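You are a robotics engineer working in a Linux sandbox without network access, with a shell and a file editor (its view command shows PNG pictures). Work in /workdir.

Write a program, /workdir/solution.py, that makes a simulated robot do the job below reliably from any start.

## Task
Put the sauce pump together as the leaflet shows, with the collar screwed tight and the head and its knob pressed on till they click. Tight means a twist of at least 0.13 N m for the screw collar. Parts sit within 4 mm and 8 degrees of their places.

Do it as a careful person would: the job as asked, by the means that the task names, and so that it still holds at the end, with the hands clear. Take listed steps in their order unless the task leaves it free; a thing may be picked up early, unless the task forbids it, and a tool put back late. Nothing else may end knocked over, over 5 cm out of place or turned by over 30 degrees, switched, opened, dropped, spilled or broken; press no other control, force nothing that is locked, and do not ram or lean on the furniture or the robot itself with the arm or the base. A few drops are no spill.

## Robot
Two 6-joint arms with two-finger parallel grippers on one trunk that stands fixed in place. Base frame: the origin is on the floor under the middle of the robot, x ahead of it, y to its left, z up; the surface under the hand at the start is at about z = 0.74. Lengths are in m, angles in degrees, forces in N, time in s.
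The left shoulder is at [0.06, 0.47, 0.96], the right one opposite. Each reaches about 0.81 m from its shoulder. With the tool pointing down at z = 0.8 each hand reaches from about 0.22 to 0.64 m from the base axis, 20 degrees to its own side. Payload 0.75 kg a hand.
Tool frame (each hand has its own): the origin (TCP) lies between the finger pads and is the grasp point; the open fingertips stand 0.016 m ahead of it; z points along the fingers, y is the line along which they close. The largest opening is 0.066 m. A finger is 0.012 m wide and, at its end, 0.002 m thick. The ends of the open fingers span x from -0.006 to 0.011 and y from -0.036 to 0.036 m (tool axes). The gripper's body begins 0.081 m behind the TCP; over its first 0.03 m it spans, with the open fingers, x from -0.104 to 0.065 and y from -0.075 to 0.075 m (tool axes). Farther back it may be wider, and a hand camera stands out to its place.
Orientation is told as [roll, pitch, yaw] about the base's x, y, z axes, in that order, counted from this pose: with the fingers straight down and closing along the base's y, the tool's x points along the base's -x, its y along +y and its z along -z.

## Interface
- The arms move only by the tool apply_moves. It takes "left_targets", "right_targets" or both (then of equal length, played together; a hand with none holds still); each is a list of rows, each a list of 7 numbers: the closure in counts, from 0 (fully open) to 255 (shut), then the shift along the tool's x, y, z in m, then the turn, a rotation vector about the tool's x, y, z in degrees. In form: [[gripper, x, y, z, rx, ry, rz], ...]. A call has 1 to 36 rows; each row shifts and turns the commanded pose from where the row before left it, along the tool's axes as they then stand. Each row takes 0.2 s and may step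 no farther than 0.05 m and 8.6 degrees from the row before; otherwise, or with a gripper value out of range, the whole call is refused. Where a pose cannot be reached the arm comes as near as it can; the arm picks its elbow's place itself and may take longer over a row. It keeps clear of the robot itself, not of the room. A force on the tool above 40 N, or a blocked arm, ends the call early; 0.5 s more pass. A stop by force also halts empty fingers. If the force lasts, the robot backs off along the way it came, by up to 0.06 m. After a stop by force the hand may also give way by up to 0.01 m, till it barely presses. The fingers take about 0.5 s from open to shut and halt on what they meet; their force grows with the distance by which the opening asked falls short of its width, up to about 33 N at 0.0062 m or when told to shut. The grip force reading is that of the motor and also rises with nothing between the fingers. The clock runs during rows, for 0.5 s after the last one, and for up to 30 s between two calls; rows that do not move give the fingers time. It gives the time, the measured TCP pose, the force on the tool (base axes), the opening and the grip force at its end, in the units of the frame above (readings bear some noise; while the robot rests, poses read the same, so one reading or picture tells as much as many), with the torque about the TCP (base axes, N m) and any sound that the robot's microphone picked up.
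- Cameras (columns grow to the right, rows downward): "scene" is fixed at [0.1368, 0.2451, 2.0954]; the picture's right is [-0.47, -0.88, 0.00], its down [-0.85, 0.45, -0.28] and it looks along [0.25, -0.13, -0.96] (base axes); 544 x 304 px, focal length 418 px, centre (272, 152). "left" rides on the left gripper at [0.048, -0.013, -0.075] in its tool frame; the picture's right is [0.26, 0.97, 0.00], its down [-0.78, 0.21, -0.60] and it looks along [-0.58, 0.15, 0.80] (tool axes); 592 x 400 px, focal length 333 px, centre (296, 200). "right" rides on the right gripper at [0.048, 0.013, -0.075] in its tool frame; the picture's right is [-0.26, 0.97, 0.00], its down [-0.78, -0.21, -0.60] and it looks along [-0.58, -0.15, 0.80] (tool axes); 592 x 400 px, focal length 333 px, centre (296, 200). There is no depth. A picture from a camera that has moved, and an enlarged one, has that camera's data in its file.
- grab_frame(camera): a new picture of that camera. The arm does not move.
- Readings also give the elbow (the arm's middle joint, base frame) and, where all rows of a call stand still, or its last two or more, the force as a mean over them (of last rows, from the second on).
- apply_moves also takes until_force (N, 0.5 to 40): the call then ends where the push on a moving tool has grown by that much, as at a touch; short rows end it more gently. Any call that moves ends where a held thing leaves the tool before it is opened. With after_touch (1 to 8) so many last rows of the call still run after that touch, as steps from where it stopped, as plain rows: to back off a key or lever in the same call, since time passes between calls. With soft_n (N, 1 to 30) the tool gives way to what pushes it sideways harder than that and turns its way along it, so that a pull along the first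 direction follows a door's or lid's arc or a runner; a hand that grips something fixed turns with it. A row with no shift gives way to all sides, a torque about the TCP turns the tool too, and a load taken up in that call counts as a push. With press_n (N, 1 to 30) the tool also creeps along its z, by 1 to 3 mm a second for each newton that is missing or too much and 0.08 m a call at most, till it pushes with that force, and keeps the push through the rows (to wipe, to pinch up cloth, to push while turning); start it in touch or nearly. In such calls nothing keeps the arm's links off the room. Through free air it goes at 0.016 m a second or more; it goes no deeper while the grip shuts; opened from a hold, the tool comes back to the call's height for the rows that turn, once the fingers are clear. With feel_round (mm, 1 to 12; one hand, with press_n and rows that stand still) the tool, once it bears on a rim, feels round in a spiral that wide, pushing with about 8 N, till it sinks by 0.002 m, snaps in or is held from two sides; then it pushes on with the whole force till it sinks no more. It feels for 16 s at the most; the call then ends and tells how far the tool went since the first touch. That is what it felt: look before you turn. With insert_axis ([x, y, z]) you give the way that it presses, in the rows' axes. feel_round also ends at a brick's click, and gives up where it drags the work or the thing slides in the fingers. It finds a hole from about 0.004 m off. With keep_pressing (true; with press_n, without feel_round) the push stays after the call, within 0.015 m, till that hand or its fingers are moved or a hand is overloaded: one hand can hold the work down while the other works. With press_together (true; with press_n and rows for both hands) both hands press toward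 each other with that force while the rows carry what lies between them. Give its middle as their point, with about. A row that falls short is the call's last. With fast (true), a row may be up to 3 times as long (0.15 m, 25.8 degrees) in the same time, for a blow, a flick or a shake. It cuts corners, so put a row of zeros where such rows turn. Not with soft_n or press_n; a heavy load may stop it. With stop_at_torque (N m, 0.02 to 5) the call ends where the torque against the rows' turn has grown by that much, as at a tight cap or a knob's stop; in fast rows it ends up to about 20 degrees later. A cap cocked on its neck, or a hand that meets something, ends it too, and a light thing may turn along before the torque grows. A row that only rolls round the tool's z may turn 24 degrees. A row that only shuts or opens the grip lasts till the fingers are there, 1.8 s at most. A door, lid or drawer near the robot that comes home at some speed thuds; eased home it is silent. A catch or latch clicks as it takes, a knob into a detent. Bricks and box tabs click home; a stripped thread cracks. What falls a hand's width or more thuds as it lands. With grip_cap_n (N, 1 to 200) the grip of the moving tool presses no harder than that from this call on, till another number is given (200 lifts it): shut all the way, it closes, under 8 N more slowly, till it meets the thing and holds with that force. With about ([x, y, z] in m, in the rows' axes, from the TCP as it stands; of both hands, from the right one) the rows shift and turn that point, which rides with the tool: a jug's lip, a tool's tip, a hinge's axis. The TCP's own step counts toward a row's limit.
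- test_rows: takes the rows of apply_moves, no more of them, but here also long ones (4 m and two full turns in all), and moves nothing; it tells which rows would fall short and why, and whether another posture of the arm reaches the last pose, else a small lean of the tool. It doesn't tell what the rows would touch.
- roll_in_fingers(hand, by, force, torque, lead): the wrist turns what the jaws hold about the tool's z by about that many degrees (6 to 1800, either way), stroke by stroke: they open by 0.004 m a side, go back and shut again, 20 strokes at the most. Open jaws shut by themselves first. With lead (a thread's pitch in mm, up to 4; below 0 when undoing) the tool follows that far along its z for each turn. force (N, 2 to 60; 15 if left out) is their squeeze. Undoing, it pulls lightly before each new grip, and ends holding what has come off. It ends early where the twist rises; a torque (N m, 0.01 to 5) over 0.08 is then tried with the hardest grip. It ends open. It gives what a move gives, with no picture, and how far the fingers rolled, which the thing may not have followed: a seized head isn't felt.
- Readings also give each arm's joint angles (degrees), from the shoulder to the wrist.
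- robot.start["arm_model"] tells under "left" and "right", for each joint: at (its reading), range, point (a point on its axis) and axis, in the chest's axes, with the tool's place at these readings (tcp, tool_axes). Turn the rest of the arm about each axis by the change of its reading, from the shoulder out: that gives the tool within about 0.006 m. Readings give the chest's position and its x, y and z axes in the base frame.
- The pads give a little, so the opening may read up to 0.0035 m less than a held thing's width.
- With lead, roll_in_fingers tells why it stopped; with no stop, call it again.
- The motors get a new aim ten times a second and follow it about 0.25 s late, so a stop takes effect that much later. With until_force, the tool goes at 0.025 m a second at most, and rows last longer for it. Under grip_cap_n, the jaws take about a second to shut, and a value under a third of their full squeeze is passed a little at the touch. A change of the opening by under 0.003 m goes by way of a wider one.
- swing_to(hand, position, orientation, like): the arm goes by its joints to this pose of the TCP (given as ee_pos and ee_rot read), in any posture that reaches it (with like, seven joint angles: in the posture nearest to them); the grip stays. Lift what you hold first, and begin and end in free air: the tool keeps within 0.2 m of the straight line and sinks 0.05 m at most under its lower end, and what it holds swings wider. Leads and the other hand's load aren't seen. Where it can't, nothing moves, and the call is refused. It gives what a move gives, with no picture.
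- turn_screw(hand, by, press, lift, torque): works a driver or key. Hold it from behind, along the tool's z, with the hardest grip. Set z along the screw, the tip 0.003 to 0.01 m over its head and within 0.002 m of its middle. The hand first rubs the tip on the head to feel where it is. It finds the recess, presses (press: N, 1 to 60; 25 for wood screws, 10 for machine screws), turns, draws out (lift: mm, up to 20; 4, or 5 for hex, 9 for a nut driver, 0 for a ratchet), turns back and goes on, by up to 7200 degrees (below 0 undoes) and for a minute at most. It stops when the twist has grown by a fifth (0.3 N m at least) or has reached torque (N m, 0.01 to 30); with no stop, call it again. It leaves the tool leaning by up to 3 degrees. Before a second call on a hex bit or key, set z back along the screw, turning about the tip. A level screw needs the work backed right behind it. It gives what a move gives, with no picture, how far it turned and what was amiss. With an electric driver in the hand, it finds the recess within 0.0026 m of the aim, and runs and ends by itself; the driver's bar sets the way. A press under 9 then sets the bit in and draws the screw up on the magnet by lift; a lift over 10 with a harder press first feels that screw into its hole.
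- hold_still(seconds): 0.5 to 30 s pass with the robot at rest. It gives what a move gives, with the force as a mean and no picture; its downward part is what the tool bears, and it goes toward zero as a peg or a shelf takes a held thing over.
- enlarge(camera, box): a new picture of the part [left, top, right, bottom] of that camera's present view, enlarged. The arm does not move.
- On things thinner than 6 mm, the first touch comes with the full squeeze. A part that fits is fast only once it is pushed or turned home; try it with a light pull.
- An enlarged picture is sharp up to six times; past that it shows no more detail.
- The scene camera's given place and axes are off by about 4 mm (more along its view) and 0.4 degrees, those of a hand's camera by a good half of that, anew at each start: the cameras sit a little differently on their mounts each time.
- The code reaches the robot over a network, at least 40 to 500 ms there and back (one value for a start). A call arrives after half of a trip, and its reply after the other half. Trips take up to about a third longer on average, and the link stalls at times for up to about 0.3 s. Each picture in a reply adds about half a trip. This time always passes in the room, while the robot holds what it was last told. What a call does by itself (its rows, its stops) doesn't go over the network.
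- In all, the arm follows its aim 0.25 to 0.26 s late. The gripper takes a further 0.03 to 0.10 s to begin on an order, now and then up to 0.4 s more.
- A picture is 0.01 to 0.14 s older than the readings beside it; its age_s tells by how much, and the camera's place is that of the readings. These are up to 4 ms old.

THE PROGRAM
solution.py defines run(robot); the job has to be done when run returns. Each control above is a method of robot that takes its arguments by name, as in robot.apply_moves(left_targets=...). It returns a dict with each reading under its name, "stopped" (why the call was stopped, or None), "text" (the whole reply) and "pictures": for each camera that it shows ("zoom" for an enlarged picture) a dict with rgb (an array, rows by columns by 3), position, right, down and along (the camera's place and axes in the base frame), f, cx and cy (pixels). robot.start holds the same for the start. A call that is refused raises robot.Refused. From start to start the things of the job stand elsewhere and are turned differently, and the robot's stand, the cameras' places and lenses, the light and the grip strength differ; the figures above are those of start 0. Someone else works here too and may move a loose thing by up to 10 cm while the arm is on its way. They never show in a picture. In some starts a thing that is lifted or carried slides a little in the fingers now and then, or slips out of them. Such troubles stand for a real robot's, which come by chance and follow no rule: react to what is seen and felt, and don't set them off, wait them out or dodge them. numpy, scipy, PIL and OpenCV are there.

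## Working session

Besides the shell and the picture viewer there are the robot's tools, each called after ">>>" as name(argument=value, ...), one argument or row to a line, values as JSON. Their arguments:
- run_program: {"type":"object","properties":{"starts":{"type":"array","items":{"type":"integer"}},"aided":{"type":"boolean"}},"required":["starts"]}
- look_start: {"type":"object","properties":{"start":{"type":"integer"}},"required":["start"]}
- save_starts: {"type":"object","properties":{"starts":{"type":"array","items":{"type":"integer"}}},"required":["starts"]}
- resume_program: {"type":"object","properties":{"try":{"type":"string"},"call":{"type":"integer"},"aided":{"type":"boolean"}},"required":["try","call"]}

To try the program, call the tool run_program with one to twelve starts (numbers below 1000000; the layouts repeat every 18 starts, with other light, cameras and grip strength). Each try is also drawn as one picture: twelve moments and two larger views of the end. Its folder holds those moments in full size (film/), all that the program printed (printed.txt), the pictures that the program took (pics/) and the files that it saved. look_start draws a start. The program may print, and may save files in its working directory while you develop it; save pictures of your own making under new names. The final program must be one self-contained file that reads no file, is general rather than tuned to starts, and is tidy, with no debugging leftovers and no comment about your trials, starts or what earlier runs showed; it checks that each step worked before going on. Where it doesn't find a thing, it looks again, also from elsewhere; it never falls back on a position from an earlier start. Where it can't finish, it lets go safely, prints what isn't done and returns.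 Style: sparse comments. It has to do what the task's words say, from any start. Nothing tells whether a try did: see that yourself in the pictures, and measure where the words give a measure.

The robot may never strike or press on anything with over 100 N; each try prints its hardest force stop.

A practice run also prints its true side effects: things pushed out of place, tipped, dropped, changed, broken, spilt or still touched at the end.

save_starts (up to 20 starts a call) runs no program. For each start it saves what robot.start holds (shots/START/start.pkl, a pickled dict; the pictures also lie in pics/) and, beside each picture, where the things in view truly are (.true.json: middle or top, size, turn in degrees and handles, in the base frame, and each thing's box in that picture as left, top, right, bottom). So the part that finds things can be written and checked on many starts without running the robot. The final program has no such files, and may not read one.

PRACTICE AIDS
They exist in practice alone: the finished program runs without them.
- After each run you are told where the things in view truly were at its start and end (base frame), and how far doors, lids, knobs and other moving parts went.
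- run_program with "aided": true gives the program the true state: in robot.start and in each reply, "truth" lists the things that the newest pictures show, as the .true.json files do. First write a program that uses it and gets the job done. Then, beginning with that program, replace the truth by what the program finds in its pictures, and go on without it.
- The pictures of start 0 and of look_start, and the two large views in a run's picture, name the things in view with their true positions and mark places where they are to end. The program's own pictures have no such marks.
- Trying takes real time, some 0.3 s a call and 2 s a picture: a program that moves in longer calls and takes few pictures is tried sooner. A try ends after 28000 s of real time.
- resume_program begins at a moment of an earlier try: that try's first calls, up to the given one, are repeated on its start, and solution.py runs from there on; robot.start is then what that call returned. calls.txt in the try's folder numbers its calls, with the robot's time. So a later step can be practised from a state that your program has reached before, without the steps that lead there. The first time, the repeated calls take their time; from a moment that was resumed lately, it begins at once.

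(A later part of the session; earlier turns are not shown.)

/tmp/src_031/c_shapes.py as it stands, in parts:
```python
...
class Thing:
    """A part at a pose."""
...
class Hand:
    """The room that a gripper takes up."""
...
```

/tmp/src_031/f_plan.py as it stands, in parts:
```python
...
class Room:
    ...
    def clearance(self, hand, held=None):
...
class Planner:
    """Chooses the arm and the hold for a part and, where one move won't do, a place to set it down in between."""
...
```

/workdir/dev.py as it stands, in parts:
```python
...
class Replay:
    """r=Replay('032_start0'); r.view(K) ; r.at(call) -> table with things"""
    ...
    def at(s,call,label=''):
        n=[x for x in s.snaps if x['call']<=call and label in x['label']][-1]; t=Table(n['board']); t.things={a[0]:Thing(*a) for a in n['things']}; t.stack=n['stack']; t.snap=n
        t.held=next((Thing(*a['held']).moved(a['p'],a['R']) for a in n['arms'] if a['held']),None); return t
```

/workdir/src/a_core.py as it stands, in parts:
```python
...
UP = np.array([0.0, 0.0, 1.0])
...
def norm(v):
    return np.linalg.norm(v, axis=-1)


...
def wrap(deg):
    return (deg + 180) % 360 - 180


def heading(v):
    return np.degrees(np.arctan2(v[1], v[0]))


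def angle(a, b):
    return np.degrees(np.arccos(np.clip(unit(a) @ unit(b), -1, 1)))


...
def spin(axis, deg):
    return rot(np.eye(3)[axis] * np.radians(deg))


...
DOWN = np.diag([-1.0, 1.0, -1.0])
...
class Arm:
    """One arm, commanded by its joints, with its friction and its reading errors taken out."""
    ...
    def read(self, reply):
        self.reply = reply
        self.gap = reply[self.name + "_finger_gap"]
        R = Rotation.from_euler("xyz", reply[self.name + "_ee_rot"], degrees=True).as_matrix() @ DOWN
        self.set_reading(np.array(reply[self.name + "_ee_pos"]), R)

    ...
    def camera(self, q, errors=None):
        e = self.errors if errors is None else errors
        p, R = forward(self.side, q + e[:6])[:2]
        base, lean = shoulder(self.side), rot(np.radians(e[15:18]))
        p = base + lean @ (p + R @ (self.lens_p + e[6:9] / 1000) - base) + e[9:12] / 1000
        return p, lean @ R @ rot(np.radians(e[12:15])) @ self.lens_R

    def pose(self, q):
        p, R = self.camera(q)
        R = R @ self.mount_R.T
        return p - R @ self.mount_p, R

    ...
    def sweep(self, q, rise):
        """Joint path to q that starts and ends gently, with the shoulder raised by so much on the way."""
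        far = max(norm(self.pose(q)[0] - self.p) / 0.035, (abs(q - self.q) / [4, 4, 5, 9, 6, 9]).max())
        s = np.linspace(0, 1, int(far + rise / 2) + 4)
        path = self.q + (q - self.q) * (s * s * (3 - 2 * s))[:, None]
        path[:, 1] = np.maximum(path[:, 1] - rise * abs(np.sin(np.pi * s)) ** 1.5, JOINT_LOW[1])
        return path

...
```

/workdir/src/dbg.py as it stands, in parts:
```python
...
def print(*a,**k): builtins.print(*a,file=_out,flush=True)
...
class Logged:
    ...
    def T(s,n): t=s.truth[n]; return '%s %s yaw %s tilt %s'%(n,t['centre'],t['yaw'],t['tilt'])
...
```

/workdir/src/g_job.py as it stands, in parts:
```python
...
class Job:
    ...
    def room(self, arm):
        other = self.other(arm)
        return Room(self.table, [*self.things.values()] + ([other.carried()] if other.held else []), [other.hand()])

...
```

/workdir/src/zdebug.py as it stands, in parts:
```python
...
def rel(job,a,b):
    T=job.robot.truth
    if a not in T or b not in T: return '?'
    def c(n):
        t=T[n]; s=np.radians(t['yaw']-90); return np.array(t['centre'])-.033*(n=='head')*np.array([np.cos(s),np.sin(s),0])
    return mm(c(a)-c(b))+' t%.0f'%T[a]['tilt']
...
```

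```bash
cd /workdir; for s in 1 2 5 7 9 14 16 17; do f=runs/034_start$s/dbg.txt; echo "== $s measures $(grep -c ' measure' $f) $(tail -1 $f)"; grep "trouble\|not done\|False\|None\|set down\|REFUSED\|lowered collar\| spout\| front\|LACK" $f | cut -c1-125; grep " stroke " $f | tail -2 | cut -c1-150; done
```

```text
== 1 measures 21 END calls 514 pics 125 real 1989 cpu 258
[218 p65]  set down collar [ 0.4221 -0.0559  0.75  ]
[254 p76]  lowered collar (-0.5 0.3 0.6) [0.0, -0.7, 1.4]  sep 39
[262 p77]   LACK 7
[342 p88]  front -181.30313356127112 [-212. -151.] -90.0 -154.0 err(7.7 -6.5 -0.6) tilt 0/0
[356 p90]   LACK 6
[365 p91]  set down head [0.4221 0.0041 0.75  ]
[480 p118]   LACK 6
[498 p123]  spout -5.9 0.67 err(6.0 -6.7 -0.2) tilt 0/1 yaw -175/-175
[513 p125]  spout -2.3 0.68 err(5.5 -7.4 0.2) tilt 0/0 yaw -179/-179
[322 p85]  stroke 0.73 high 0.8 gap 56.0 m  0.11 0.06 0.05 0.04 0.05 0.07 0.08 [0.503, 0.111] -90.0 -22.0
[334 p86]  stroke 0.70 high 0.0 gap 56.0 m  0.11 0.04 0.02 -0.13! -0.08! [0.502, 0.112] -90.0 -64.0
== 2 measures 22 END calls 473 pics 120 real 2026 cpu 229
[97 p33]   LACK 6
[110 p36]   LACK 6
[118 p39]   LACK 7
[264 p77]  lowered collar (-0.8 0.7 0.3) [-6.4, 7.8, 2.6]  sep 52
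[272 p78]   LACK 6
[354 p89]  front 178.82346739030672 [148. 210.] -90.0 -122.0 err(3.1 2.2 -0.4) tilt 0/0
[398 p99]   LACK 9
[407 p100]   LACK 32
[458 p118]  spout -12.5 0.53 err(2.2 3.9 -0.8) tilt 1/0 yaw -169/-168
[472 p120]  spout 1.0 0.57 err(2.6 3.4 -0.5) tilt 0/0 yaw 178/178
[332 p86]  stroke 0.76 high 1.2 gap 56.0 m  0.05 0.11 0.07 0.03 0.08 0.08 0.12 [0.505, 0.009] -90.0 -7.0
[345 p87]  stroke 0.73 high 0.4 gap 56.5 m  0.09 0.30 0.28 0.07 -0.20! 0.01! [0.505, 0.009] -90.0 -32.0
== 5 measures 18 END calls 453 pics 113 real 1886 cpu 206
[148 p51]   LACK 7
[236 p75]  lowered collar (-1.3 0.5 -0.3) [0.8, -1.9, 4.7]  sep 50
[244 p76]   LACK 5
[325 p87]  front 172.6848089391305 [141. 204.] -97.0 44.0 err(6.2 3.0 -0.5) tilt 0/0
[407 p107]  spout -10.1 0.60 err(7.5 3.4 -0.5) tilt 1/1 yaw -177/-178
[423 p109]  spout -3.3 0.59 err(7.6 1.4 -1.0) tilt 1/1 yaw 176/176
[437 p111]  spout -3.5 0.58 err(8.3 3.1 -1.0) tilt 1/1 yaw 176/176
[452 p113]  spout 0.2 0.57 err(7.4 1.7 -0.7) tilt 1/1 yaw 173/172
[304 p84]  stroke 0.74 high 1.6 gap 55.7 m  0.10 0.07 0.04 0.05 0.08 0.08 0.11 [0.503, 0.011] -91.0 -167.0
[317 p85]  stroke 0.72 high 0.4 gap 56.8 m  0.10 0.07 0.06 0.18 -0.09! -0.11! [0.5, 0.011] -97.0 141.0
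== 7 measures 19 END calls 510 pics 122 real 1926 cpu 223
[214 p64]  set down collar [ 0.4383 -0.0763  0.75  ]
[277 p81]  lowered collar (1.1 -0.8 6.8) [-2.4, 2.4, 9.3]  sep 52
[285 p82]   LACK 6
[368 p93]  front -181.07253474246096 [-212. -150.] -91.0 -171.0 err(2.8 -6.6 -0.7) tilt 0/0
[379 p95]   LACK 6
[463 p116]  spout 2.6 0.62 err(1.9 -4.7 -0.9) tilt 1/0 yaw 176/176
[480 p118]  spout 2.7 0.64 err(3.8 -5.0 -1.1) tilt 1/0 yaw 176/176
[495 p120]  spout 2.7 0.66 err(5.4 -5.3 -1.7) tilt 1/0 yaw 176/176
[509 p122]  spout 1.9 0.64 err(7.0 -6.0 -2.6) tilt 0/0 yaw 177/177
[351 p90]  stroke 0.70 high 1.0 gap 56.1 m  0.15 0.23 0.17 0.16 0.06 0.13 0.15 [0.505, 0.11] -91.0 -51.0
[360 p91]  stroke 0.72 high 0.2 gap 56.9 m  0.15 0.26 -0.09! [0.505, 0.11] -91.0 -80.0
== 9 measures 18 END calls 448 pics 120 real 1868 cpu 212
trouble: the barrel does not show in the fingers
[232 p83]  lowered collar (-1.0 1.1 2.3) [1.0, -0.7, 3.1]  sep 39
[240 p84]   LACK 6
[322 p95]  front -182.54438130223392 [-214. -152.] -91.0 128.0 err(1.8 1.8 -0.1) tilt 0/0
[392 p107]  set down knob [0.4164 0.0526 0.75  ]
[432 p118]  spout 5.7 0.62 err(2.9 2.8 -1.2) tilt 1/1 yaw 172/172
[447 p120]  spout 0.2 0.62 err(2.1 2.6 -0.1) tilt 1/1 yaw 177/177
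[300 p92]  stroke 0.69 high 1.6 gap 55.9 m  0.12 0.11 0.09 0.06 0.01 0.06 0.11 [0.503, 0.21] -91.0 -70.0
[314 p93]  stroke 0.65 high 0.5 gap 56.4 m  0.13 0.08 0.10 0.06 -0.05 -0.11! -0.01! [0.503, 0.21] -91.0 -141.0
== 14 measures 18 END calls 402 pics 104 real 1701 cpu 185
[118 p40]   LACK 13
[221 p70]  lowered collar (-0.4 -0.3 -0.3) [2.2, -0.1, 4.3]  sep 50
[229 p71]   LACK 7
[308 p82]  front -181.54489045151786 [-213. -150.] -91.0 127.0 err(-2.4 -1.9 -0.4) tilt 0/0
[357 p93]   LACK 35
[386 p102]  spout -9.7 0.63 err(-2.8 -3.2 -0.9) tilt 0/1 yaw -172/-172
[401 p104]  spout -1.7 0.67 err(-3.7 -3.1 -0.5) tilt 0/0 yaw -180/-180
[289 p79]  stroke 0.72 high 1.1 gap 55.6 m  0.10 0.06 0.02 0.04 0.10 0.07 0.10 [0.505, 0.01] -90.0 -109.0
[300 p80]  stroke 0.71 high -0.0 gap 56.0 m  0.10 0.09 -0.10! -0.08! [0.504, 0.011] -91.0 -142.0
== 16 measures 19 END calls 460 pics 114 real 2008 cpu 232
[55 p26]   LACK 11
[80 p32]   LACK 7
[244 p77]  lowered collar (-1.0 -0.6 -0.0) [-6.2, -7.3, 1.3]  sep 52
[252 p78]   LACK 7
[332 p89]  front -182.0565988891976 [-213. -151.] -91.0 -68.0 err(-3.5 3.8 -0.7) tilt 0/0
[343 p91]   LACK 12
[351 p92]  set down head [ 0.4708 -0.1664  0.75  ]
[444 p112]  spout -10.3 0.60 err(-2.6 3.2 -1.5) tilt 1/1 yaw -172/-171
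[459 p114]  spout 0.3 0.61 err(-0.6 3.1 -0.9) tilt 1/1 yaw 178/178
[312 p86]  stroke 0.74 high 1.3 gap 56.0 m  0.09 0.05 0.04 0.05 0.11 0.10 0.12 [0.504, 0.011] -90.0 71.0
[324 p87]  stroke 0.73 high 0.3 gap 56.7 m  0.09 0.06 0.00 -0.06! -0.02! [0.503, 0.011] -91.0 23.0
== 17 measures 17 END calls 447 pics 111 real 1994 cpu 238
[90 p35]   LACK 18
[110 p41]   LACK 7
[231 p71]  lowered collar (-0.5 -0.2 0.3) [-5.3, -5.8, 1.4]  sep 52
[315 p83]  front 179.53931997869594 [148. 211.] -90.0 26.0 err(-1.2 -0.1 -0.1) tilt 0/0
[334 p86]  set down head [ 0.4141 -0.1303  0.75  ]
[344 p88]   LACK 17
[430 p109]  spout -9.9 0.57 err(0.1 0.7 -0.9) tilt 1/1 yaw -171/-170
[446 p111]  spout -0.3 0.60 err(1.6 0.5 -0.3) tilt 1/1 yaw 180/-180
[299 p80]  stroke 0.75 high 1.6 gap 55.9 m  0.22 0.19 0.22 0.09 0.10 0.19 0.32 [0.504, 0.009] -90.0 120.0
[306 p81]  stroke 0.75 high 0.3 gap 55.7 m  -0.12! [0.504, 0.009] -90.0 116.0
```

```bash
cd /workdir; for s in 1 2 5 7 9 14 16 17; do grep " stroke " runs/034_start$s/dbg.txt | awk '{print $NF}' | tr '\n' ' '; python3 - <<E
import pickle
V,S=pickle.load(open('runs/034_start$s/state.pkl','rb')); y=[s['truth']['collar']['yaw']-s['truth']['crock']['yaw'] for s in S if s['label']=='CHECK' and 'collar' in [t[0] for t in s['things']] and 'collar' not in s['stack'] and 'plunger' in s['stack']][-1:]
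y+=[s['truth']['collar']['yaw']-s['truth']['crock']['yaw'] for s in S if s['label'].startswith(' stroke')]
print('total',sum((a-b+90)%360-90 for a,b in zip(y,y[1:])))
E
done; echo; grep -v "in hand" runs/034_start7/dbg.txt | awk '/set down collar/{f=1} f' | head -16 | cut -c1-130; echo; sed -n 4,16p runs/034_start9/dbg.txt | cut -c1-130; grep -B2 -A2 "LACK 3" runs/034_start{2,14}/dbg.txt | cut -c1-140; grep -B1 -A1 "LACK 1" runs/034_start{17,16,14}/dbg.txt | cut -c1-120
```

```text
-118.0 158.0 70.0 -21.0 -110.0 161.0 69.0 -22.0 -64.0 total 752.0
-91.0 177.0 84.0 -5.0 -95.0 175.0 84.0 -7.0 -32.0 total 753.0
89.0 9.0 -78.0 -168.0 104.0 16.0 -76.0 -167.0 141.0 total 753.0
-140.0 129.0 39.0 -51.0 -141.0 129.0 38.0 -51.0 -80.0 total 750.0
168.0 108.0 18.0 -72.0 -161.0 109.0 20.0 -70.0 -141.0 total 753.0
162.0 72.0 -18.0 -109.0 162.0 73.0 -19.0 -109.0 -142.0 total 753.0
-21.0 -108.0 161.0 72.0 -19.0 -108.0 162.0 71.0 23.0 total 754.0
30.0 -60.0 -150.0 119.0 30.0 -61.0 -150.0 120.0 116.0 total 734.0

[214 p64]  set down collar [ 0.4383 -0.0763  0.75  ]
[217 p65]  sight collar left 1 0.70 err(3.8 -5.9 -0.9) tilt 0/0
[219 p66]  sight collar left 2 0.70 err(4.1 -6.3 -1.9) tilt 0/0
[223 p66]  grasp collar tilt 32 cost 2.4 gap 57.0 [56. 52. 59.  2. 36. -8.]
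[231 p69]  measure [0.79 0.65 0.83] tip (4.5 2.3 20.7) mid (4.8 2.7 91.7) t0.1 true (5.0 2.0 91.0) t0
[238 p72]  measure [0.8  0.65 0.86] tip (0.3 -0.1 6.1) mid (0.4 0.2 77.1) t0.3 true (0.0 0.0 76.0) t0
[239 p72]  enter True (0.3 -0.1 6.1) (-0.3 -1.0 -10.5) 
[244 p75]  measure [0.62 0.7  0.8 ] tip (-0.3 0.6 -72.2) mid (0.0 0.8 -1.2) t0.1 true (-1.0 1.0 -1.0) t0
[259 p78]  measure [0.71 0.68 0.42] tip (-2.2 0.1 -70.9) mid (-2.2 1.6 0.1) t2.6 true (1.0 1.0 1.0) t3
[269 p81]  measure [0.68 0.7  0.56] tip (-0.8 -1.3 -70.1) mid (-0.4 -0.0 0.9) t0.2 true (1.0 0.0 1.0) t0
[277 p81]  lowered collar (1.1 -0.8 6.8) [-2.4, 2.4, 9.3]  sep 52
[283 p82] CHECK collar True 0.77 high -0.1 true (0.0 0.0 67.0) t0 crock 0.70 err(4.2 -5.7 -0.7) tilt 0/0
[283 p82]  turn left [ 35.  21. -66.]
[285 p82]   LACK 6
[290 p83]  stroke 0.70 high 8.0 gap 56.0 m  0.07 [0.505, 0.11] -90.0 -140.0
[297 p84]  stroke 0.70 high 7.0 gap 55.8 m  0.05 [0.505, 0.11] -90.0 129.0

[39 p22]  sight barrel left 1 0.77 err(1.0 2.3 -0.3) tilt 85/86
[41 p23]  sight barrel left 2 0.77 err(0.8 1.7 -0.1) tilt 86/86
[50 p23]  grasp barrel tilt 90 cost 4.5 gap 30.0 [ 60.  24. 106.   3.  52.  62.]
trouble: the barrel does not show in the fingers
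[69 p35] survey cro(1.7 5.3 -0.1) kno(1.9 3.2 0.1) bal(1.9 3.2 -0.1) col(1.6 3.1 -0.1) plu(1.9 4.0 -0.1) hea(1.4 3.0 0.0) spr(0.8 
[76 p38]   in hand [0.11 0.32] (-5.4 -0.1 -3.3) 2.7
[76 p38]  measure [0.45 0.65] tip (-8.5 -2.4 10.9) mid (-5.4 -0.8 120.8) t3.6 true (-4.0 6.0 119.0) t5
[86 p41]   in hand [0.51 0.51] (-0.5 -3.0 2.8) 4.7
[86 p41]  measure [0.77 0.67] tip (1.6 10.5 3.7) mid (2.0 5.8 113.5) t5.0 true (2.0 6.0 113.0) t4
[93 p44]   in hand [0.56 0.56] (0.1 -0.2 0.7) 0.1
[93 p44]  measure [0.72 0.65] tip (0.7 -0.9 5.7) mid (1.0 -0.7 115.7) t0.4 true (1.0 -1.0 115.0) t1
[94 p44]  enter True (0.7 -0.9 5.7) (-1.4 0.3 -8.8) 
[96 p44]  lowered barrel (0.5 -1.0 1.4) [0.2, 0.1, 12.2]  sep 0
runs/034_start2/dbg.txt-[399 p100]  sight knob left 2 0.86 err(3.9 1.0 -2.1) tilt 0/0
runs/034_start2/dbg.txt-[406 p100]  grasp knob tilt 32 cost 0.7 gap 39.0 [ 64.  50.  63. -23.  40.  34.]
runs/034_start2/dbg.txt:[407 p100]   LACK 32
runs/034_start2/dbg.txt-[414 p103]   in hand [0.73 0.74] (0.4 0.8 -2.1) 1.0
runs/034_start2/dbg.txt-[414 p103]  measure [0.78 0.84 0.71] tip (1.3 0.6 22.5) mid (1.2 0.6 50.7) t0.7 true (1.7 0.1 50.0) t0
--
runs/034_start14/dbg.txt-[350 p93]  sight knob left 2 0.86 err(-0.1 -2.4 -2.4) tilt 0/0
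runs/034_start14/dbg.txt-[356 p93]  grasp knob tilt 32 cost 1.0 gap 38.6 [ 58.  37.  88. -36.  39.  74.]
runs/034_start14/dbg.txt:[357 p93]   LACK 35
runs/034_start14/dbg.txt-[364 p96]   in hand [0.73 0.73] (1.1 0.6 -3.2) 1.2
runs/034_start14/dbg.txt-[364 p96]  measure [0.74 0.78 0.8 ] tip (-3.1 1.0 21.6) mid (-3.1 0.7 49.7) t0.9 true (-2.6 0.8 49.0) t0
runs/034_start17/dbg.txt-[89 p35]  grasp ball tilt 32 cost 1.0 gap 14.2 [ 38.  42.  80.  28.  39. -64.]
runs/034_start17/dbg.txt:[90 p35]   LACK 18
runs/034_start17/dbg.txt-[97 p38]   in hand [0.61 0.62] (-0.1 -0.7 -0.7) 0.0
--
runs/034_start17/dbg.txt-[343 p88]  grasp head tilt 36 cost 2.4 gap 29.1 [  33.   48.   69.   26.   82. -122.]
runs/034_start17/dbg.txt:[344 p88]   LACK 17
runs/034_start17/dbg.txt-[351 p91]   in hand [0.7 0.7] (-0.1 -0.3 -0.4) 0.6
--
runs/034_start16/dbg.txt-[54 p26]  grasp barrel tilt 32 cost 2.9 gap 30.1 [ 29.  11. 110. -35.  39.  71.]
runs/034_start16/dbg.txt:[55 p26]   LACK 11
runs/034_start16/dbg.txt-[62 p29]   in hand [0.59 0.52] (-0.1 1.6 0.3) 1.7
--
runs/034_start16/dbg.txt-[342 p91]  grasp head tilt 10 cost 4.7 gap 28.7 [50. 44. 70. -1. 58. -8.]
runs/034_start16/dbg.txt:[343 p91]   LACK 12
runs/034_start16/dbg.txt-[344 p92]   in hand [0.8 0.8] (-0.5 0.0 0.1) 1.3
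--
runs/034_start14/dbg.txt-[117 p40]  grasp spring tilt 27 cost 0.9 gap 21.2 [ 33.  39.  74.  26.  50. -62.]
runs/034_start14/dbg.txt:[118 p40]   LACK 13
runs/034_start14/dbg.txt-[125 p43]   in hand [0.54 0.49] (-1.1 1.2 2.7) 0.7
```

```bash
cd /workdir; cat > an43.py <<'E'
exec(open('dev.py').read())
for run in sys.argv[1:]:
    L=pickle.load(open('runs/%s/log.pkl'%run,'rb')); last=None; out=[]
    for i,(n,k,r) in enumerate(L):
        if 'left_ee_rot' not in r: continue
        R=Rotation.from_euler("xyz",r["left_ee_rot"],degrees=True).as_matrix()@DOWN; az=heading(R[:,2])
        if 'grip_cap_n' in k and k['grip_cap_n']<100: out.append('\n  g%.1f/%.0f m%.2f:'%(r['left_finger_gap']*1000,r['left_gripper_force'],r['left_moment'][2]))
        if 'stop_at_torque' in k:
            out.append(' %.0f|%.2f|%.0f%s'%(wrap(last-az),r['left_moment'][2],r['left_wrist_force'][2],'!'*bool(r['stopped'])))
            if r['stopped']: msg=r['stopped'],[x for x in r if 'stop' in x]
        if n=='swing_to' and out: out.append(' (%.0f)'%wrap(last-az))
        last=az
    print(run,'\n'.join(''.join(out).split('\n')[-3:]))
print(msg)
E
python3 an43.py $(ls runs | grep "^034") 033_start{1,3,6,10,11,15}
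```

```text
034_start1   g56.6/7 m0.02: 91|0.10|2
  g56.1/8 m-0.03: 11|0.11|4 14|0.06|3 13|0.05|2 13|0.04|2 13|0.05|-1 14|0.07|2 13|0.08|4
  g56.2/4 m-0.04: 10|0.11|1 14|0.04|1 13|0.02|2 8|-0.13|0! (-0) 1|-0.08|0! (-0)
034_start14   g55.8/5 m-0.14: 86|0.13|4
  g55.6/7 m-0.01: 11|0.10|4 12|0.06|3 12|0.02|4 13|0.04|8 13|0.10|6 12|0.07|6 12|0.10|7
  g55.9/8 m0.02: 11|0.10|3 13|0.09|3 8|-0.10|-0! (0) 2|-0.08|-1! (-0)
034_start16   g55.8/7 m-0.13: 82|0.07|9
  g56.0/7 m-0.11: 10|0.09|2 12|0.05|4 12|0.04|3 11|0.05|7 11|0.11|7 12|0.10|8 12|0.12|7
  g55.9/6 m-0.03: 10|0.09|2 12|0.06|3 12|0.00|2 9|-0.06|2! (-0) 3|-0.02|3! (-0)
034_start17   g65.5/0 m-0.02: 0|-0.01|0
  g65.5/0 m0.05: 0|-0.01|1 0|0.03|0 0|0.01|0 0|-0.01|0 0|0.02|-0 0|-0.02|-1 0|0.00|1
  g65.5/0 m-0.05: 0|0.02|0! (0)
034_start2   g66.2/0 m0.01: 0|0.02|0
  g66.2/0 m-0.01: 0|-0.02|0 0|-0.01|0 0|-0.02|0 0|0.00|0 0|-0.03|1 0|-0.01|1 0|-0.02|1
  g66.2/0 m-0.01: 0|-0.03|0 0|0.00|-0 0|-0.01|1 0|0.01|0 0|0.01|0! (0) 0|-0.01|-1! (0)
034_start5   g56.6/4 m0.03: 81|0.11|4
  g55.9/6 m0.04: 11|0.10|2 11|0.07|2 12|0.04|3 11|0.05|6 12|0.08|7 12|0.08|6 12|0.11|7
  g56.2/8 m-0.04: 11|0.10|1 12|0.07|2 12|0.06|2 11|0.18|7 6|-0.09|5! (-0) 6|-0.11|3! (-0)
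034_start7   g57.4/3 m-0.09: 10|0.11|2 12|0.17|3 13|0.13|3 12|0.19|3 11|0.05|0 12|-0.06|6 12|0.15|4
  g55.8/5 m-0.07: 11|0.15|2 13|0.23|5 11|0.17|5 12|0.16|4 12|0.06|0 12|0.13|7 12|0.15|4
  g56.2/5 m-0.10: 10|0.15|5 13|0.26|5 9|-0.09|-0! (0)
034_start9   g56.1/5 m-0.07: 85|0.10|0
  g55.8/4 m0.12: 9|0.12|2 13|0.11|3 12|0.09|2 13|0.06|2 13|0.01|2 13|0.06|2 13|0.11|2
  g56.0/6 m0.00: 10|0.13|4 12|0.08|2 13|0.10|2 12|0.06|3 13|-0.05|2 7|-0.11|3! (0) 3|-0.01|3! (0)
033_start1   g55.8/4 m-0.05: 11|0.11|3 13|0.05|3 14|0.04|2 13|0.04|1 14|0.06|1 14|0.09|6 12|0.06|4
  g56.0/5 m0.02: 11|0.06|2 13|0.06|3 14|0.03|3 13|0.05|2 13|0.04|-3 13|0.11|4 13|0.15|3
  g56.0/6 m0.09: 11|0.12|4 13|0.08|3 14|0.09|4 6|-0.08|-1! (-0) 2|-0.05|-0! (-0)
033_start3   g55.7/5 m-0.06: 11|0.13|3 13|0.11|2 13|0.08|1 13|0.02|1 14|0.08|4 12|0.19|3 10|0.23|5
  g55.8/8 m-0.11: 11|0.09|3 12|0.11|2 12|0.31|2 14|0.25|2 14|0.16|4 12|0.38|4 10|0.09|5
  g56.0/6 m0.02: 11|0.42|4 12|0.44|3 13|0.20|2 6|-0.15|0! (0) 3|-0.19|0! (-0)
033_start6   g65.3/0 m-0.01: 0|0.01|0 0|0.02|0 0|0.00|1 0|0.02|-1 0|0.03|0 0|0.03|-0 0|0.02|0
  g65.3/0 m0.02: 0|-0.01|0 0|-0.01|-1 0|0.02|0 0|-0.03|1 0|-0.02|0 0|0.01|-0 0|0.01|-0
  g65.3/0 m0.00: 0|0.03|-0 0|-0.01|-0 0|0.00|-1! (0) 0|0.02|0! (0)
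033_start10   g55.9/4 m-0.05: 85|0.15|4
  g55.9/4 m0.02: 11|0.13|2 13|0.10|2 13|0.04|2 13|0.06|6 12|0.11|5 12|0.18|6 12|0.27|7
  g56.9/6 m0.04: 11|0.11|3 12|0.10|2 13|0.22|2 13|0.10|8 12|0.22|6 13|0.40|7 12|0.30|7
033_start11   g66.1/0 m0.01: 0|-0.01|-1
  g66.1/0 m-0.02: 0|0.01|0 0|-0.03|1 0|0.01|-0 0|0.00|-1 0|0.00|0 0|-0.01|0 0|-0.02|-1
  g66.1/0 m0.02: 0|-0.01|-0 0|0.01|-0 0|0.01|0! (0) 0|0.02|0! (0)
033_start15   g56.0/3 m-0.05: 86|0.04|4
  g56.0/6 m-0.07: 11|0.16|5 12|0.22|5 12|0.18|4 12|0.15|4 13|0.06|4 13|0.14|4 12|0.17|4
  g55.8/8 m0.02: 10|0.23|6 12|0.25|7 13|0.24|6
('stopped in row 3 (right hand): the torque grew by the amount asked; the commanded pose is now the measured one', ['stopped', 'stopped in row 3 (right hand)'])
```

```bash
cd /workdir; cat > an43.py <<'E'
exec(open('dev.py').read())
for run in sys.argv[1:]:
    L=pickle.load(open('runs/%s/log.pkl'%run,'rb')); last=None; out=[]
    V,S=pickle.load(open('runs/%s/state.pkl'%run,'rb')); rel=lambda s:s['truth']['collar']['yaw']-s['truth']['crock']['yaw']
    y=[rel(s) for s in S if s['label']==' turn'][:1]+[rel(s) for s in S if s['label'].startswith(' stroke')]
    tot=np.cumsum([(a-b+90)%360-90 for a,b in zip(y,y[1:])]); n=0
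    side=[k for _,k,_ in L if 'stop_at_torque' in k]
    if not side: continue
    s='left' if 'left_targets' in side[0] else 'right'
    for i,(m,k,r) in enumerate(L):
        if s+'_ee_rot' not in r: continue
        R=Rotation.from_euler("xyz",r[s+"_ee_rot"],degrees=True).as_matrix()@DOWN; az=heading(R[:,2])
        if 'grip_cap_n' in k and k['grip_cap_n']<100: out.append('\n  ->%s g%.1f m%.2f:'%(tot[n] if n<len(tot) else '?',r[s+'_finger_gap']*1000,r[s+'_moment'][2])); n+=1
        if 'stop_at_torque' in k: out.append(' %.0f|%.2f|%.0f%s'%(wrap(last-az),r[s+'_moment'][2],r[s+'_wrist_force'][2],'!'*bool(r['stopped'])))
        last=az
    print(run,s,'crock',S[-1]['truth']['crock']['yaw'],'\n'+'\n'.join(''.join(out).split('\n')[-3:]))
E
python3 an43.py 034_start{2,7,17} 033_start{3,6,10,11,15} 032_start{0,4,8}
```

```text
034_start2 right crock -90.0 
  ->637.0 g55.8 m-0.11: 87|0.10|4
  ->728.0 g56.1 m-0.06: 10|0.05|5 12|0.11|4 13|0.07|2 13|0.03|0 13|0.08|5 13|0.08|6 12|0.12|4
  ->753.0 g56.0 m-0.13: 11|0.09|3 12|0.30|3 13|0.28|2 12|0.07|2 9|-0.20|4! 1|0.01|3!
034_start7 left crock -91.0 
  ->632.0 g57.4 m-0.09: 10|0.11|2 12|0.17|3 13|0.13|3 12|0.19|3 11|0.05|0 12|-0.06|6 12|0.15|4
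  ->721.0 g55.8 m-0.07: 11|0.15|2 13|0.23|5 11|0.17|5 12|0.16|4 12|0.06|0 12|0.13|7 12|0.15|4
  ->750.0 g56.2 m-0.10: 10|0.15|5 13|0.26|5 9|-0.09|-0!
034_start17 right crock -90.0 
  ->640.0 g55.9 m-0.01: 86|0.14|1
  ->730.0 g56.3 m0.04: 12|0.22|5 13|0.19|5 12|0.22|4 13|0.09|4 13|0.10|6 11|0.19|3 12|0.32|5
  ->734.0 g56.2 m0.04: 1|-0.12|0!
033_start3 left crock -91.0 
  ->713.0 g55.7 m-0.06: 11|0.13|3 13|0.11|2 13|0.08|1 13|0.02|1 14|0.08|4 12|0.19|3 10|0.23|5
  ->753.0 g55.8 m-0.11: 11|0.09|3 12|0.11|2 12|0.31|2 14|0.25|2 14|0.16|4 12|0.38|4 10|0.09|5
  ->754.0 g56.0 m0.02: 11|0.42|4 12|0.44|3 13|0.20|2 6|-0.15|0! 3|-0.19|0!
033_start6 right crock -94.0 
  ->628.0 g55.9 m0.00: 11|0.08|3 12|0.07|1 12|0.08|2 13|0.05|0 13|0.08|4 13|0.08|5 13|0.08|4
  ->718.0 g56.1 m0.00: 10|0.20|4 12|0.18|4 12|0.21|3 13|0.16|4 14|0.21|6 13|0.26|6 13|0.26|6
  ->752.0 g55.9 m-0.03: 11|0.08|2 12|0.09|4 12|-0.12|1! 1|0.00|-0!
033_start10 left crock -91.0 
  ->638.0 g55.9 m-0.05: 85|0.15|4
  ->725.0 g55.9 m0.02: 11|0.13|2 13|0.10|2 13|0.04|2 13|0.06|6 12|0.11|5 12|0.18|6 12|0.27|7
  ->766.0 g56.9 m0.04: 11|0.11|3 12|0.10|2 13|0.22|2 13|0.10|8 12|0.22|6 13|0.40|7 12|0.30|7
033_start11 right crock -94.0 
  ->696.0 g55.9 m-0.08: 87|0.09|2
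  ->786.0 g56.8 m-0.10: 11|0.06|2 12|0.09|2 12|0.03|1 13|0.04|6 12|0.09|4 12|0.13|5 12|0.11|5
  ->817.0 g56.3 m-0.09: 10|0.06|2 13|0.15|1 7|-0.12|0! 2|-0.12|1!
033_start15 left crock -91.0 
  ->616.0 g56.0 m-0.05: 86|0.04|4
  ->706.0 g56.0 m-0.07: 11|0.16|5 12|0.22|5 12|0.18|4 12|0.15|4 13|0.06|4 13|0.14|4 12|0.17|4
  ->743.0 g55.8 m0.02: 10|0.23|6 12|0.25|7 13|0.24|6
032_start0 right crock -91.0 
  ->610.0 g55.7 m-0.02: 82|0.14|4
  ->699.0 g56.0 m0.05: 10|0.11|3 12|0.10|3 12|0.03|3 12|0.05|4 12|0.09|5 12|0.14|4 13|0.13|2
  ->750.0 g56.2 m0.07: 9|0.14|3 12|0.23|3 12|0.14|3 12|-0.06|2! 1|0.00|5!
032_start4 left crock -91.0 
  ->625.0 g56.2 m-0.07: 89|0.10|5
  ->716.0 g56.3 m-0.08: 11|0.06|1 13|0.13|2 13|0.06|0 13|0.06|1 14|0.02|1 13|0.11|8 12|0.17|7
  ->754.0 g55.8 m-0.13: 11|0.08|2 13|0.08|1 13|0.37|0 12|0.29|0
032_start8 left crock -93.0 
  ->602.0 g56.4 m0.13: 91|0.12|7
  ->694.0 g56.6 m-0.01: 10|0.07|3 12|0.08|4 15|0.03|-0 14|0.04|6 13|0.14|8 14|0.08|6 13|0.07|6
  ->767.0 g56.1 m0.02: 10|0.12|2 13|0.04|2 15|-0.03|1 15|0.06|4 13|0.10|5 13|-0.14|2! 3|-0.33|5!
```

```bash
cd /workdir; cat >> dev.py <<'E'
def arm_of(snap,i):
    s=snap['arms'][i]; a=Arm.__new__(Arm); a.side=1-2*i; a.name=('left','right')[i]; a.errors=s['errors']; a.mount_p=s['mount_p']
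    a.lens_R=Rotation.from_matrix(spin(2,-14.8*a.side)@np.array([[0,-0.802,-0.5973],[1,0,0],[0,-0.5973,0.802]])).as_matrix(); a.lens_p=np.array([0.045,-0.0127*a.side,-0.075])
    a.mount_R=s['R'].T@a.camera(s['q'])[1]; a.q,a.p,a.R,a.gap=s['q'],s['p'],s['R'],s['gap']; a.held=s['held'] and Thing(*s['held']); a.bias=np.zeros((2,6)); return a
def job_at(run,call,label=''):
    r=Replay(run); t=r.at(call,label); j=Job.__new__(Job); j.table=t; j.things=t.things; j.arms=[arm_of(t.snap,i) for i in (0,1)]; j.planner=Planner(t,j.arms); j.planner.front=t.snap['front']; j.r=r; return j
E
cat > an44.py <<'E'
exec(open('dev.py').read())
for run,call in (('034_start2',407),('034_start14',357),('034_start17',90),('034_start17',344),('034_start14',118)):
    j=job_at(run,call-1); k=job_at(run,call,'LACK'); i=[a.held is not None for a in j.arms].index(True); arm=j.arms[i]; q=k.arms[i].q; room=j.room(arm)
    print(run,arm.held.name,np.round(arm.q),np.round(q),arm.p,k.arms[i].p)
    for rise in (0,14,32):
        hands=[Hand(arm.side,*arm.pose(x),arm.gap) for x in arm.sweep(q,rise)]
        print('  ',rise,' '.join('%.0f'%(1000*room.clearance(h,arm.held)) for h in hands))
E
python3 an44.py
```

```text
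034_start2 knob [ 64.  50.  63. -23.  40.  34.] [47. 40. 42. -1. 67. -6.] [ 0.3918 -0.068   0.8115] [0.5023 0.0152 1.0182]
   0 26 21 8 -11 -6 -11 -3 3 17 32 38
   14 26 18 2 10 11 22 41 59 78 97 107 110 106 96 71 59 47 38
   32 26 18 3 16 26 41 64 96 134 173 206 233 255 270 279 281 277 267 251 228 201 170 138 107 70 50 38
034_start14 knob [ 58.  37.  88. -36.  39.  74.] [47. 38. 45. -2. 65.  6.] [0.4025 0.0457 0.8172] [0.4943 0.0124 1.0195]
   0 8 8 5 0 -6 -11 -10 -10 -3 19 34 39
   14 8 9 10 16 2 -3 12 36 62 83 97 104 105 100 90 72 59 47 39
   32 8 11 11 19 5 -1 37 72 119 155 188 215 238 255 267 273 273 267 256 239 217 191 162 132 102 69 50 39
034_start17 ball [ 38.  42.  80.  28.  39. -64.] [49. 44. 51. -5. 53. -1.] [ 0.4807 -0.0799  0.8159] [0.4998 0.0056 0.939 ]
   0 19 16 9 -0 4 7 3 9 25 36 39
   14 19 16 12 29 33 47 76 101 119 130 134 131 121 107 80 62 48 39
   32 19 16 14 38 42 74 116 156 193 226 254 277 294 305 309 307 299 285 265 239 210 177 144 111 70 51 39
034_start17 head [  33.   48.   69.   26.   82. -122.] [ 53.  41.  46. -18.  58.  22.] [ 0.4153 -0.1356  0.817 ] [0.501  0.0061 1.0003]
   0 29 28 25 20 13 5 -4 -14 -18 -12 -18 -18 -17 -17 -18 1 18 30 36 38
   14 29 27 23 18 14 21 27 22 24 28 26 22 22 34 47 58 68 75 80 81 80 75 65 56 49 42 38
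   32 29 26 22 18 30 32 35 47 44 57 83 107 130 152 171 189 205 219 231 239 245 247 246 241 233 221 206 189 169 148 126 104 73 57 45 38
034_start14 spring [ 33.  39.  74.  26.  50. -62.] [46. 44. 41. -2. 68.  5.] [0.5003 0.1008 0.8567] [0.5005 0.0115 0.979 ]
   0 17 14 7 -1 6 6 2 12 27 39 43
   14 17 14 11 30 35 47 76 100 118 129 134 131 121 107 89 70 53 43
   32 17 15 16 39 43 73 113 152 188 220 240 252 264 271 274 275 270 266 260 235 207 175 143 111 81 57 43
```

```bash
cd /workdir; cat > an45.py <<'E'
exec(open('dev.py').read())
for run in sorted(glob.glob('runs/034_*')):
    r=Replay(run[5:]); S=[s for s in r.snaps if 'spout' in s['label']][0]; F=[s for s in r.snaps if 'front' in s['label']][0]; c=Thing(*[t for t in S['things'] if t[0]=='crock'][0])
    print(run[5:],[(k,round(heading(r.views[k]['p']-c.p)),round(norm(r.views[k]['p']-c.top),2),round(angle(r.views[k]['p']-c.top,UP))) for k in (F['pics'],S['pics']-1,S['pics'])])
E
python3 an45.py; cat src/b_vision.py | sed -n 1,75p
```

```text
034_start1 [(88, -176, np.float64(0.31), 36), (122, -166, np.float64(0.31), 36), (123, -176, np.float64(0.31), 36)]
034_start14 [(82, -175, np.float64(0.37), 46), (101, -175, np.float64(0.37), 46), (102, 175, np.float64(0.37), 46)]
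034_start16 [(89, -175, np.float64(0.37), 46), (111, -175, np.float64(0.37), 46), (112, 176, np.float64(0.37), 46)]
034_start17 [(83, 175, np.float64(0.37), 46), (108, -175, np.float64(0.37), 46), (109, 175, np.float64(0.37), 46)]
034_start2 [(89, 175, np.float64(0.37), 46), (117, -175, np.float64(0.37), 45), (118, 176, np.float64(0.36), 46)]
034_start5 [(87, 176, np.float64(0.36), 45), (106, -175, np.float64(0.37), 46), (107, 176, np.float64(0.37), 46)]
034_start7 [(93, -177, np.float64(0.31), 36), (115, -167, np.float64(0.31), 36), (116, -177, np.float64(0.31), 36)]
034_start9 [(95, -178, np.float64(0.31), 36), (117, -157, np.float64(0.31), 36), (118, -177, np.float64(0.31), 36)]


# ---------------------------------------------------------------- pictures

BOARD_COLOUR = np.array([96.0, 120.0, 108.0])


def colour_gain(rgb):
    """Channel gains that give the board its plain colour, or None if too little of it shows."""
    px = cv2.GaussianBlur(rgb, (0, 0), 1.5)[::2, ::2].reshape(-1, 3).astype(float)
    tint = (2 * px[:, 1] - 1.5 * px[:, 0] - 0.5 * px[:, 2]) / (px.sum(1) + 30)
    top = np.percentile(tint, 97)
    return BOARD_COLOUR / np.median(px[tint > 0.8 * top], 0) if top > 0.08 else None


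class View:
    """A picture with its camera's pose, how far that may be off, and the hands that may hide things."""

    def __init__(self, picture, gain):
        self.rgb = cv2.GaussianBlur((picture["rgb"] * gain).astype(np.float32), (0, 0), 0.8)
        self.p = np.array(picture["position"], float)
        self.R = Rotation.from_matrix(np.array([picture[k] for k in ("right", "down", "along")]).T).as_matrix()
        self.f, self.centre = picture["f"], np.array([picture["cx"], picture["cy"]]) - 0.5
        self.doubt, self.hands, self.colours = np.zeros(6), [], {}

    def project(self, X, pose=None):
        p, R = pose or (self.p, self.R)
        D = (X - p) @ R
        return self.centre + self.f * D[..., :2] / np.maximum(D[..., 2:], 1e-4)

    def rays(self, u):
        """Directions of pixels in the camera's own axes."""
        return unit(np.concatenate([(u - self.centre) / self.f, np.ones(u.shape[:-1] + (1,))], -1))

    def on_plane(self, u, z):
        d = self.rays(u) @ self.R.T
        return self.p + d * ((z - self.p[2]) / d[..., 2:])

    def scale(self, X):
        """Pixels to the metre at X."""
        return self.f / max((X - self.p) @ self.R[:, 2], 0.02)

    def at(self, image, u):
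        h, w = image.shape[:2]
        return image[np.clip(u[..., 1] + 0.5, 0, h - 1).astype(int), np.clip(u[..., 0] + 0.5, 0, w - 1).astype(int)]

    def sees(self, X, margin=0.0015):
        u = self.project(X)
        seen = (u > 3).all(1) & (u < np.array(self.rgb.shape[1::-1]) - 4).all(1) & ((X - self.p) @ self.R[:, 2] > 0.03)
        for hand in self.hands:
            seen &= ~hand.hides(X, self.p, margin)
        return seen

    def likeness(self, colour):
        """For each pixel, how much it looks like that colour, from 0 to 1."""
        if colour not in self.colours:
            r, g, b = cv2.split(self.rgb)
            level = (r + g + b) / 3
            tint, cool = 100 * (g - r) / (level + 10), 100 * (b - g) / (level + 10)
            limits = {"red": lambda: [(-55 - tint) / 30],
                      "blue": lambda: [(cool - 35) / 20],
                      "black": lambda: [(46 + 9 * np.clip(cool + 2, 0, 10) - level) / 20, (30 - cool) / 10,
                                        (tint + 40) / 10],
                      "cream": lambda: [(tint + 9) / 4, (6 - tint) / 4, (-4 - cool) / 4, (level - 80) / 20],
                      "pale": lambda: [(tint + 8) / 5, (11 - tint) / 5, (cool + 8) / 5, (15 - cool) / 5,
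                                       (level - 70) / 20]}[colour]()
            self.colours[colour] = np.clip(np.min(limits, 0) + 0.5, 0, 1)
        return self.colours[colour]

    def edges_near(self, X, T, reach, rough=0, pose=None):
        """Looks across each model edge for the picture's edge. Returns its pixel, normal and strength.

        With rough (a length), the edge is the border of a pattern of that period."""
        u = self.project(X, pose)
        t = unit(self.project(X + T * 1e-4, pose) - u)
```

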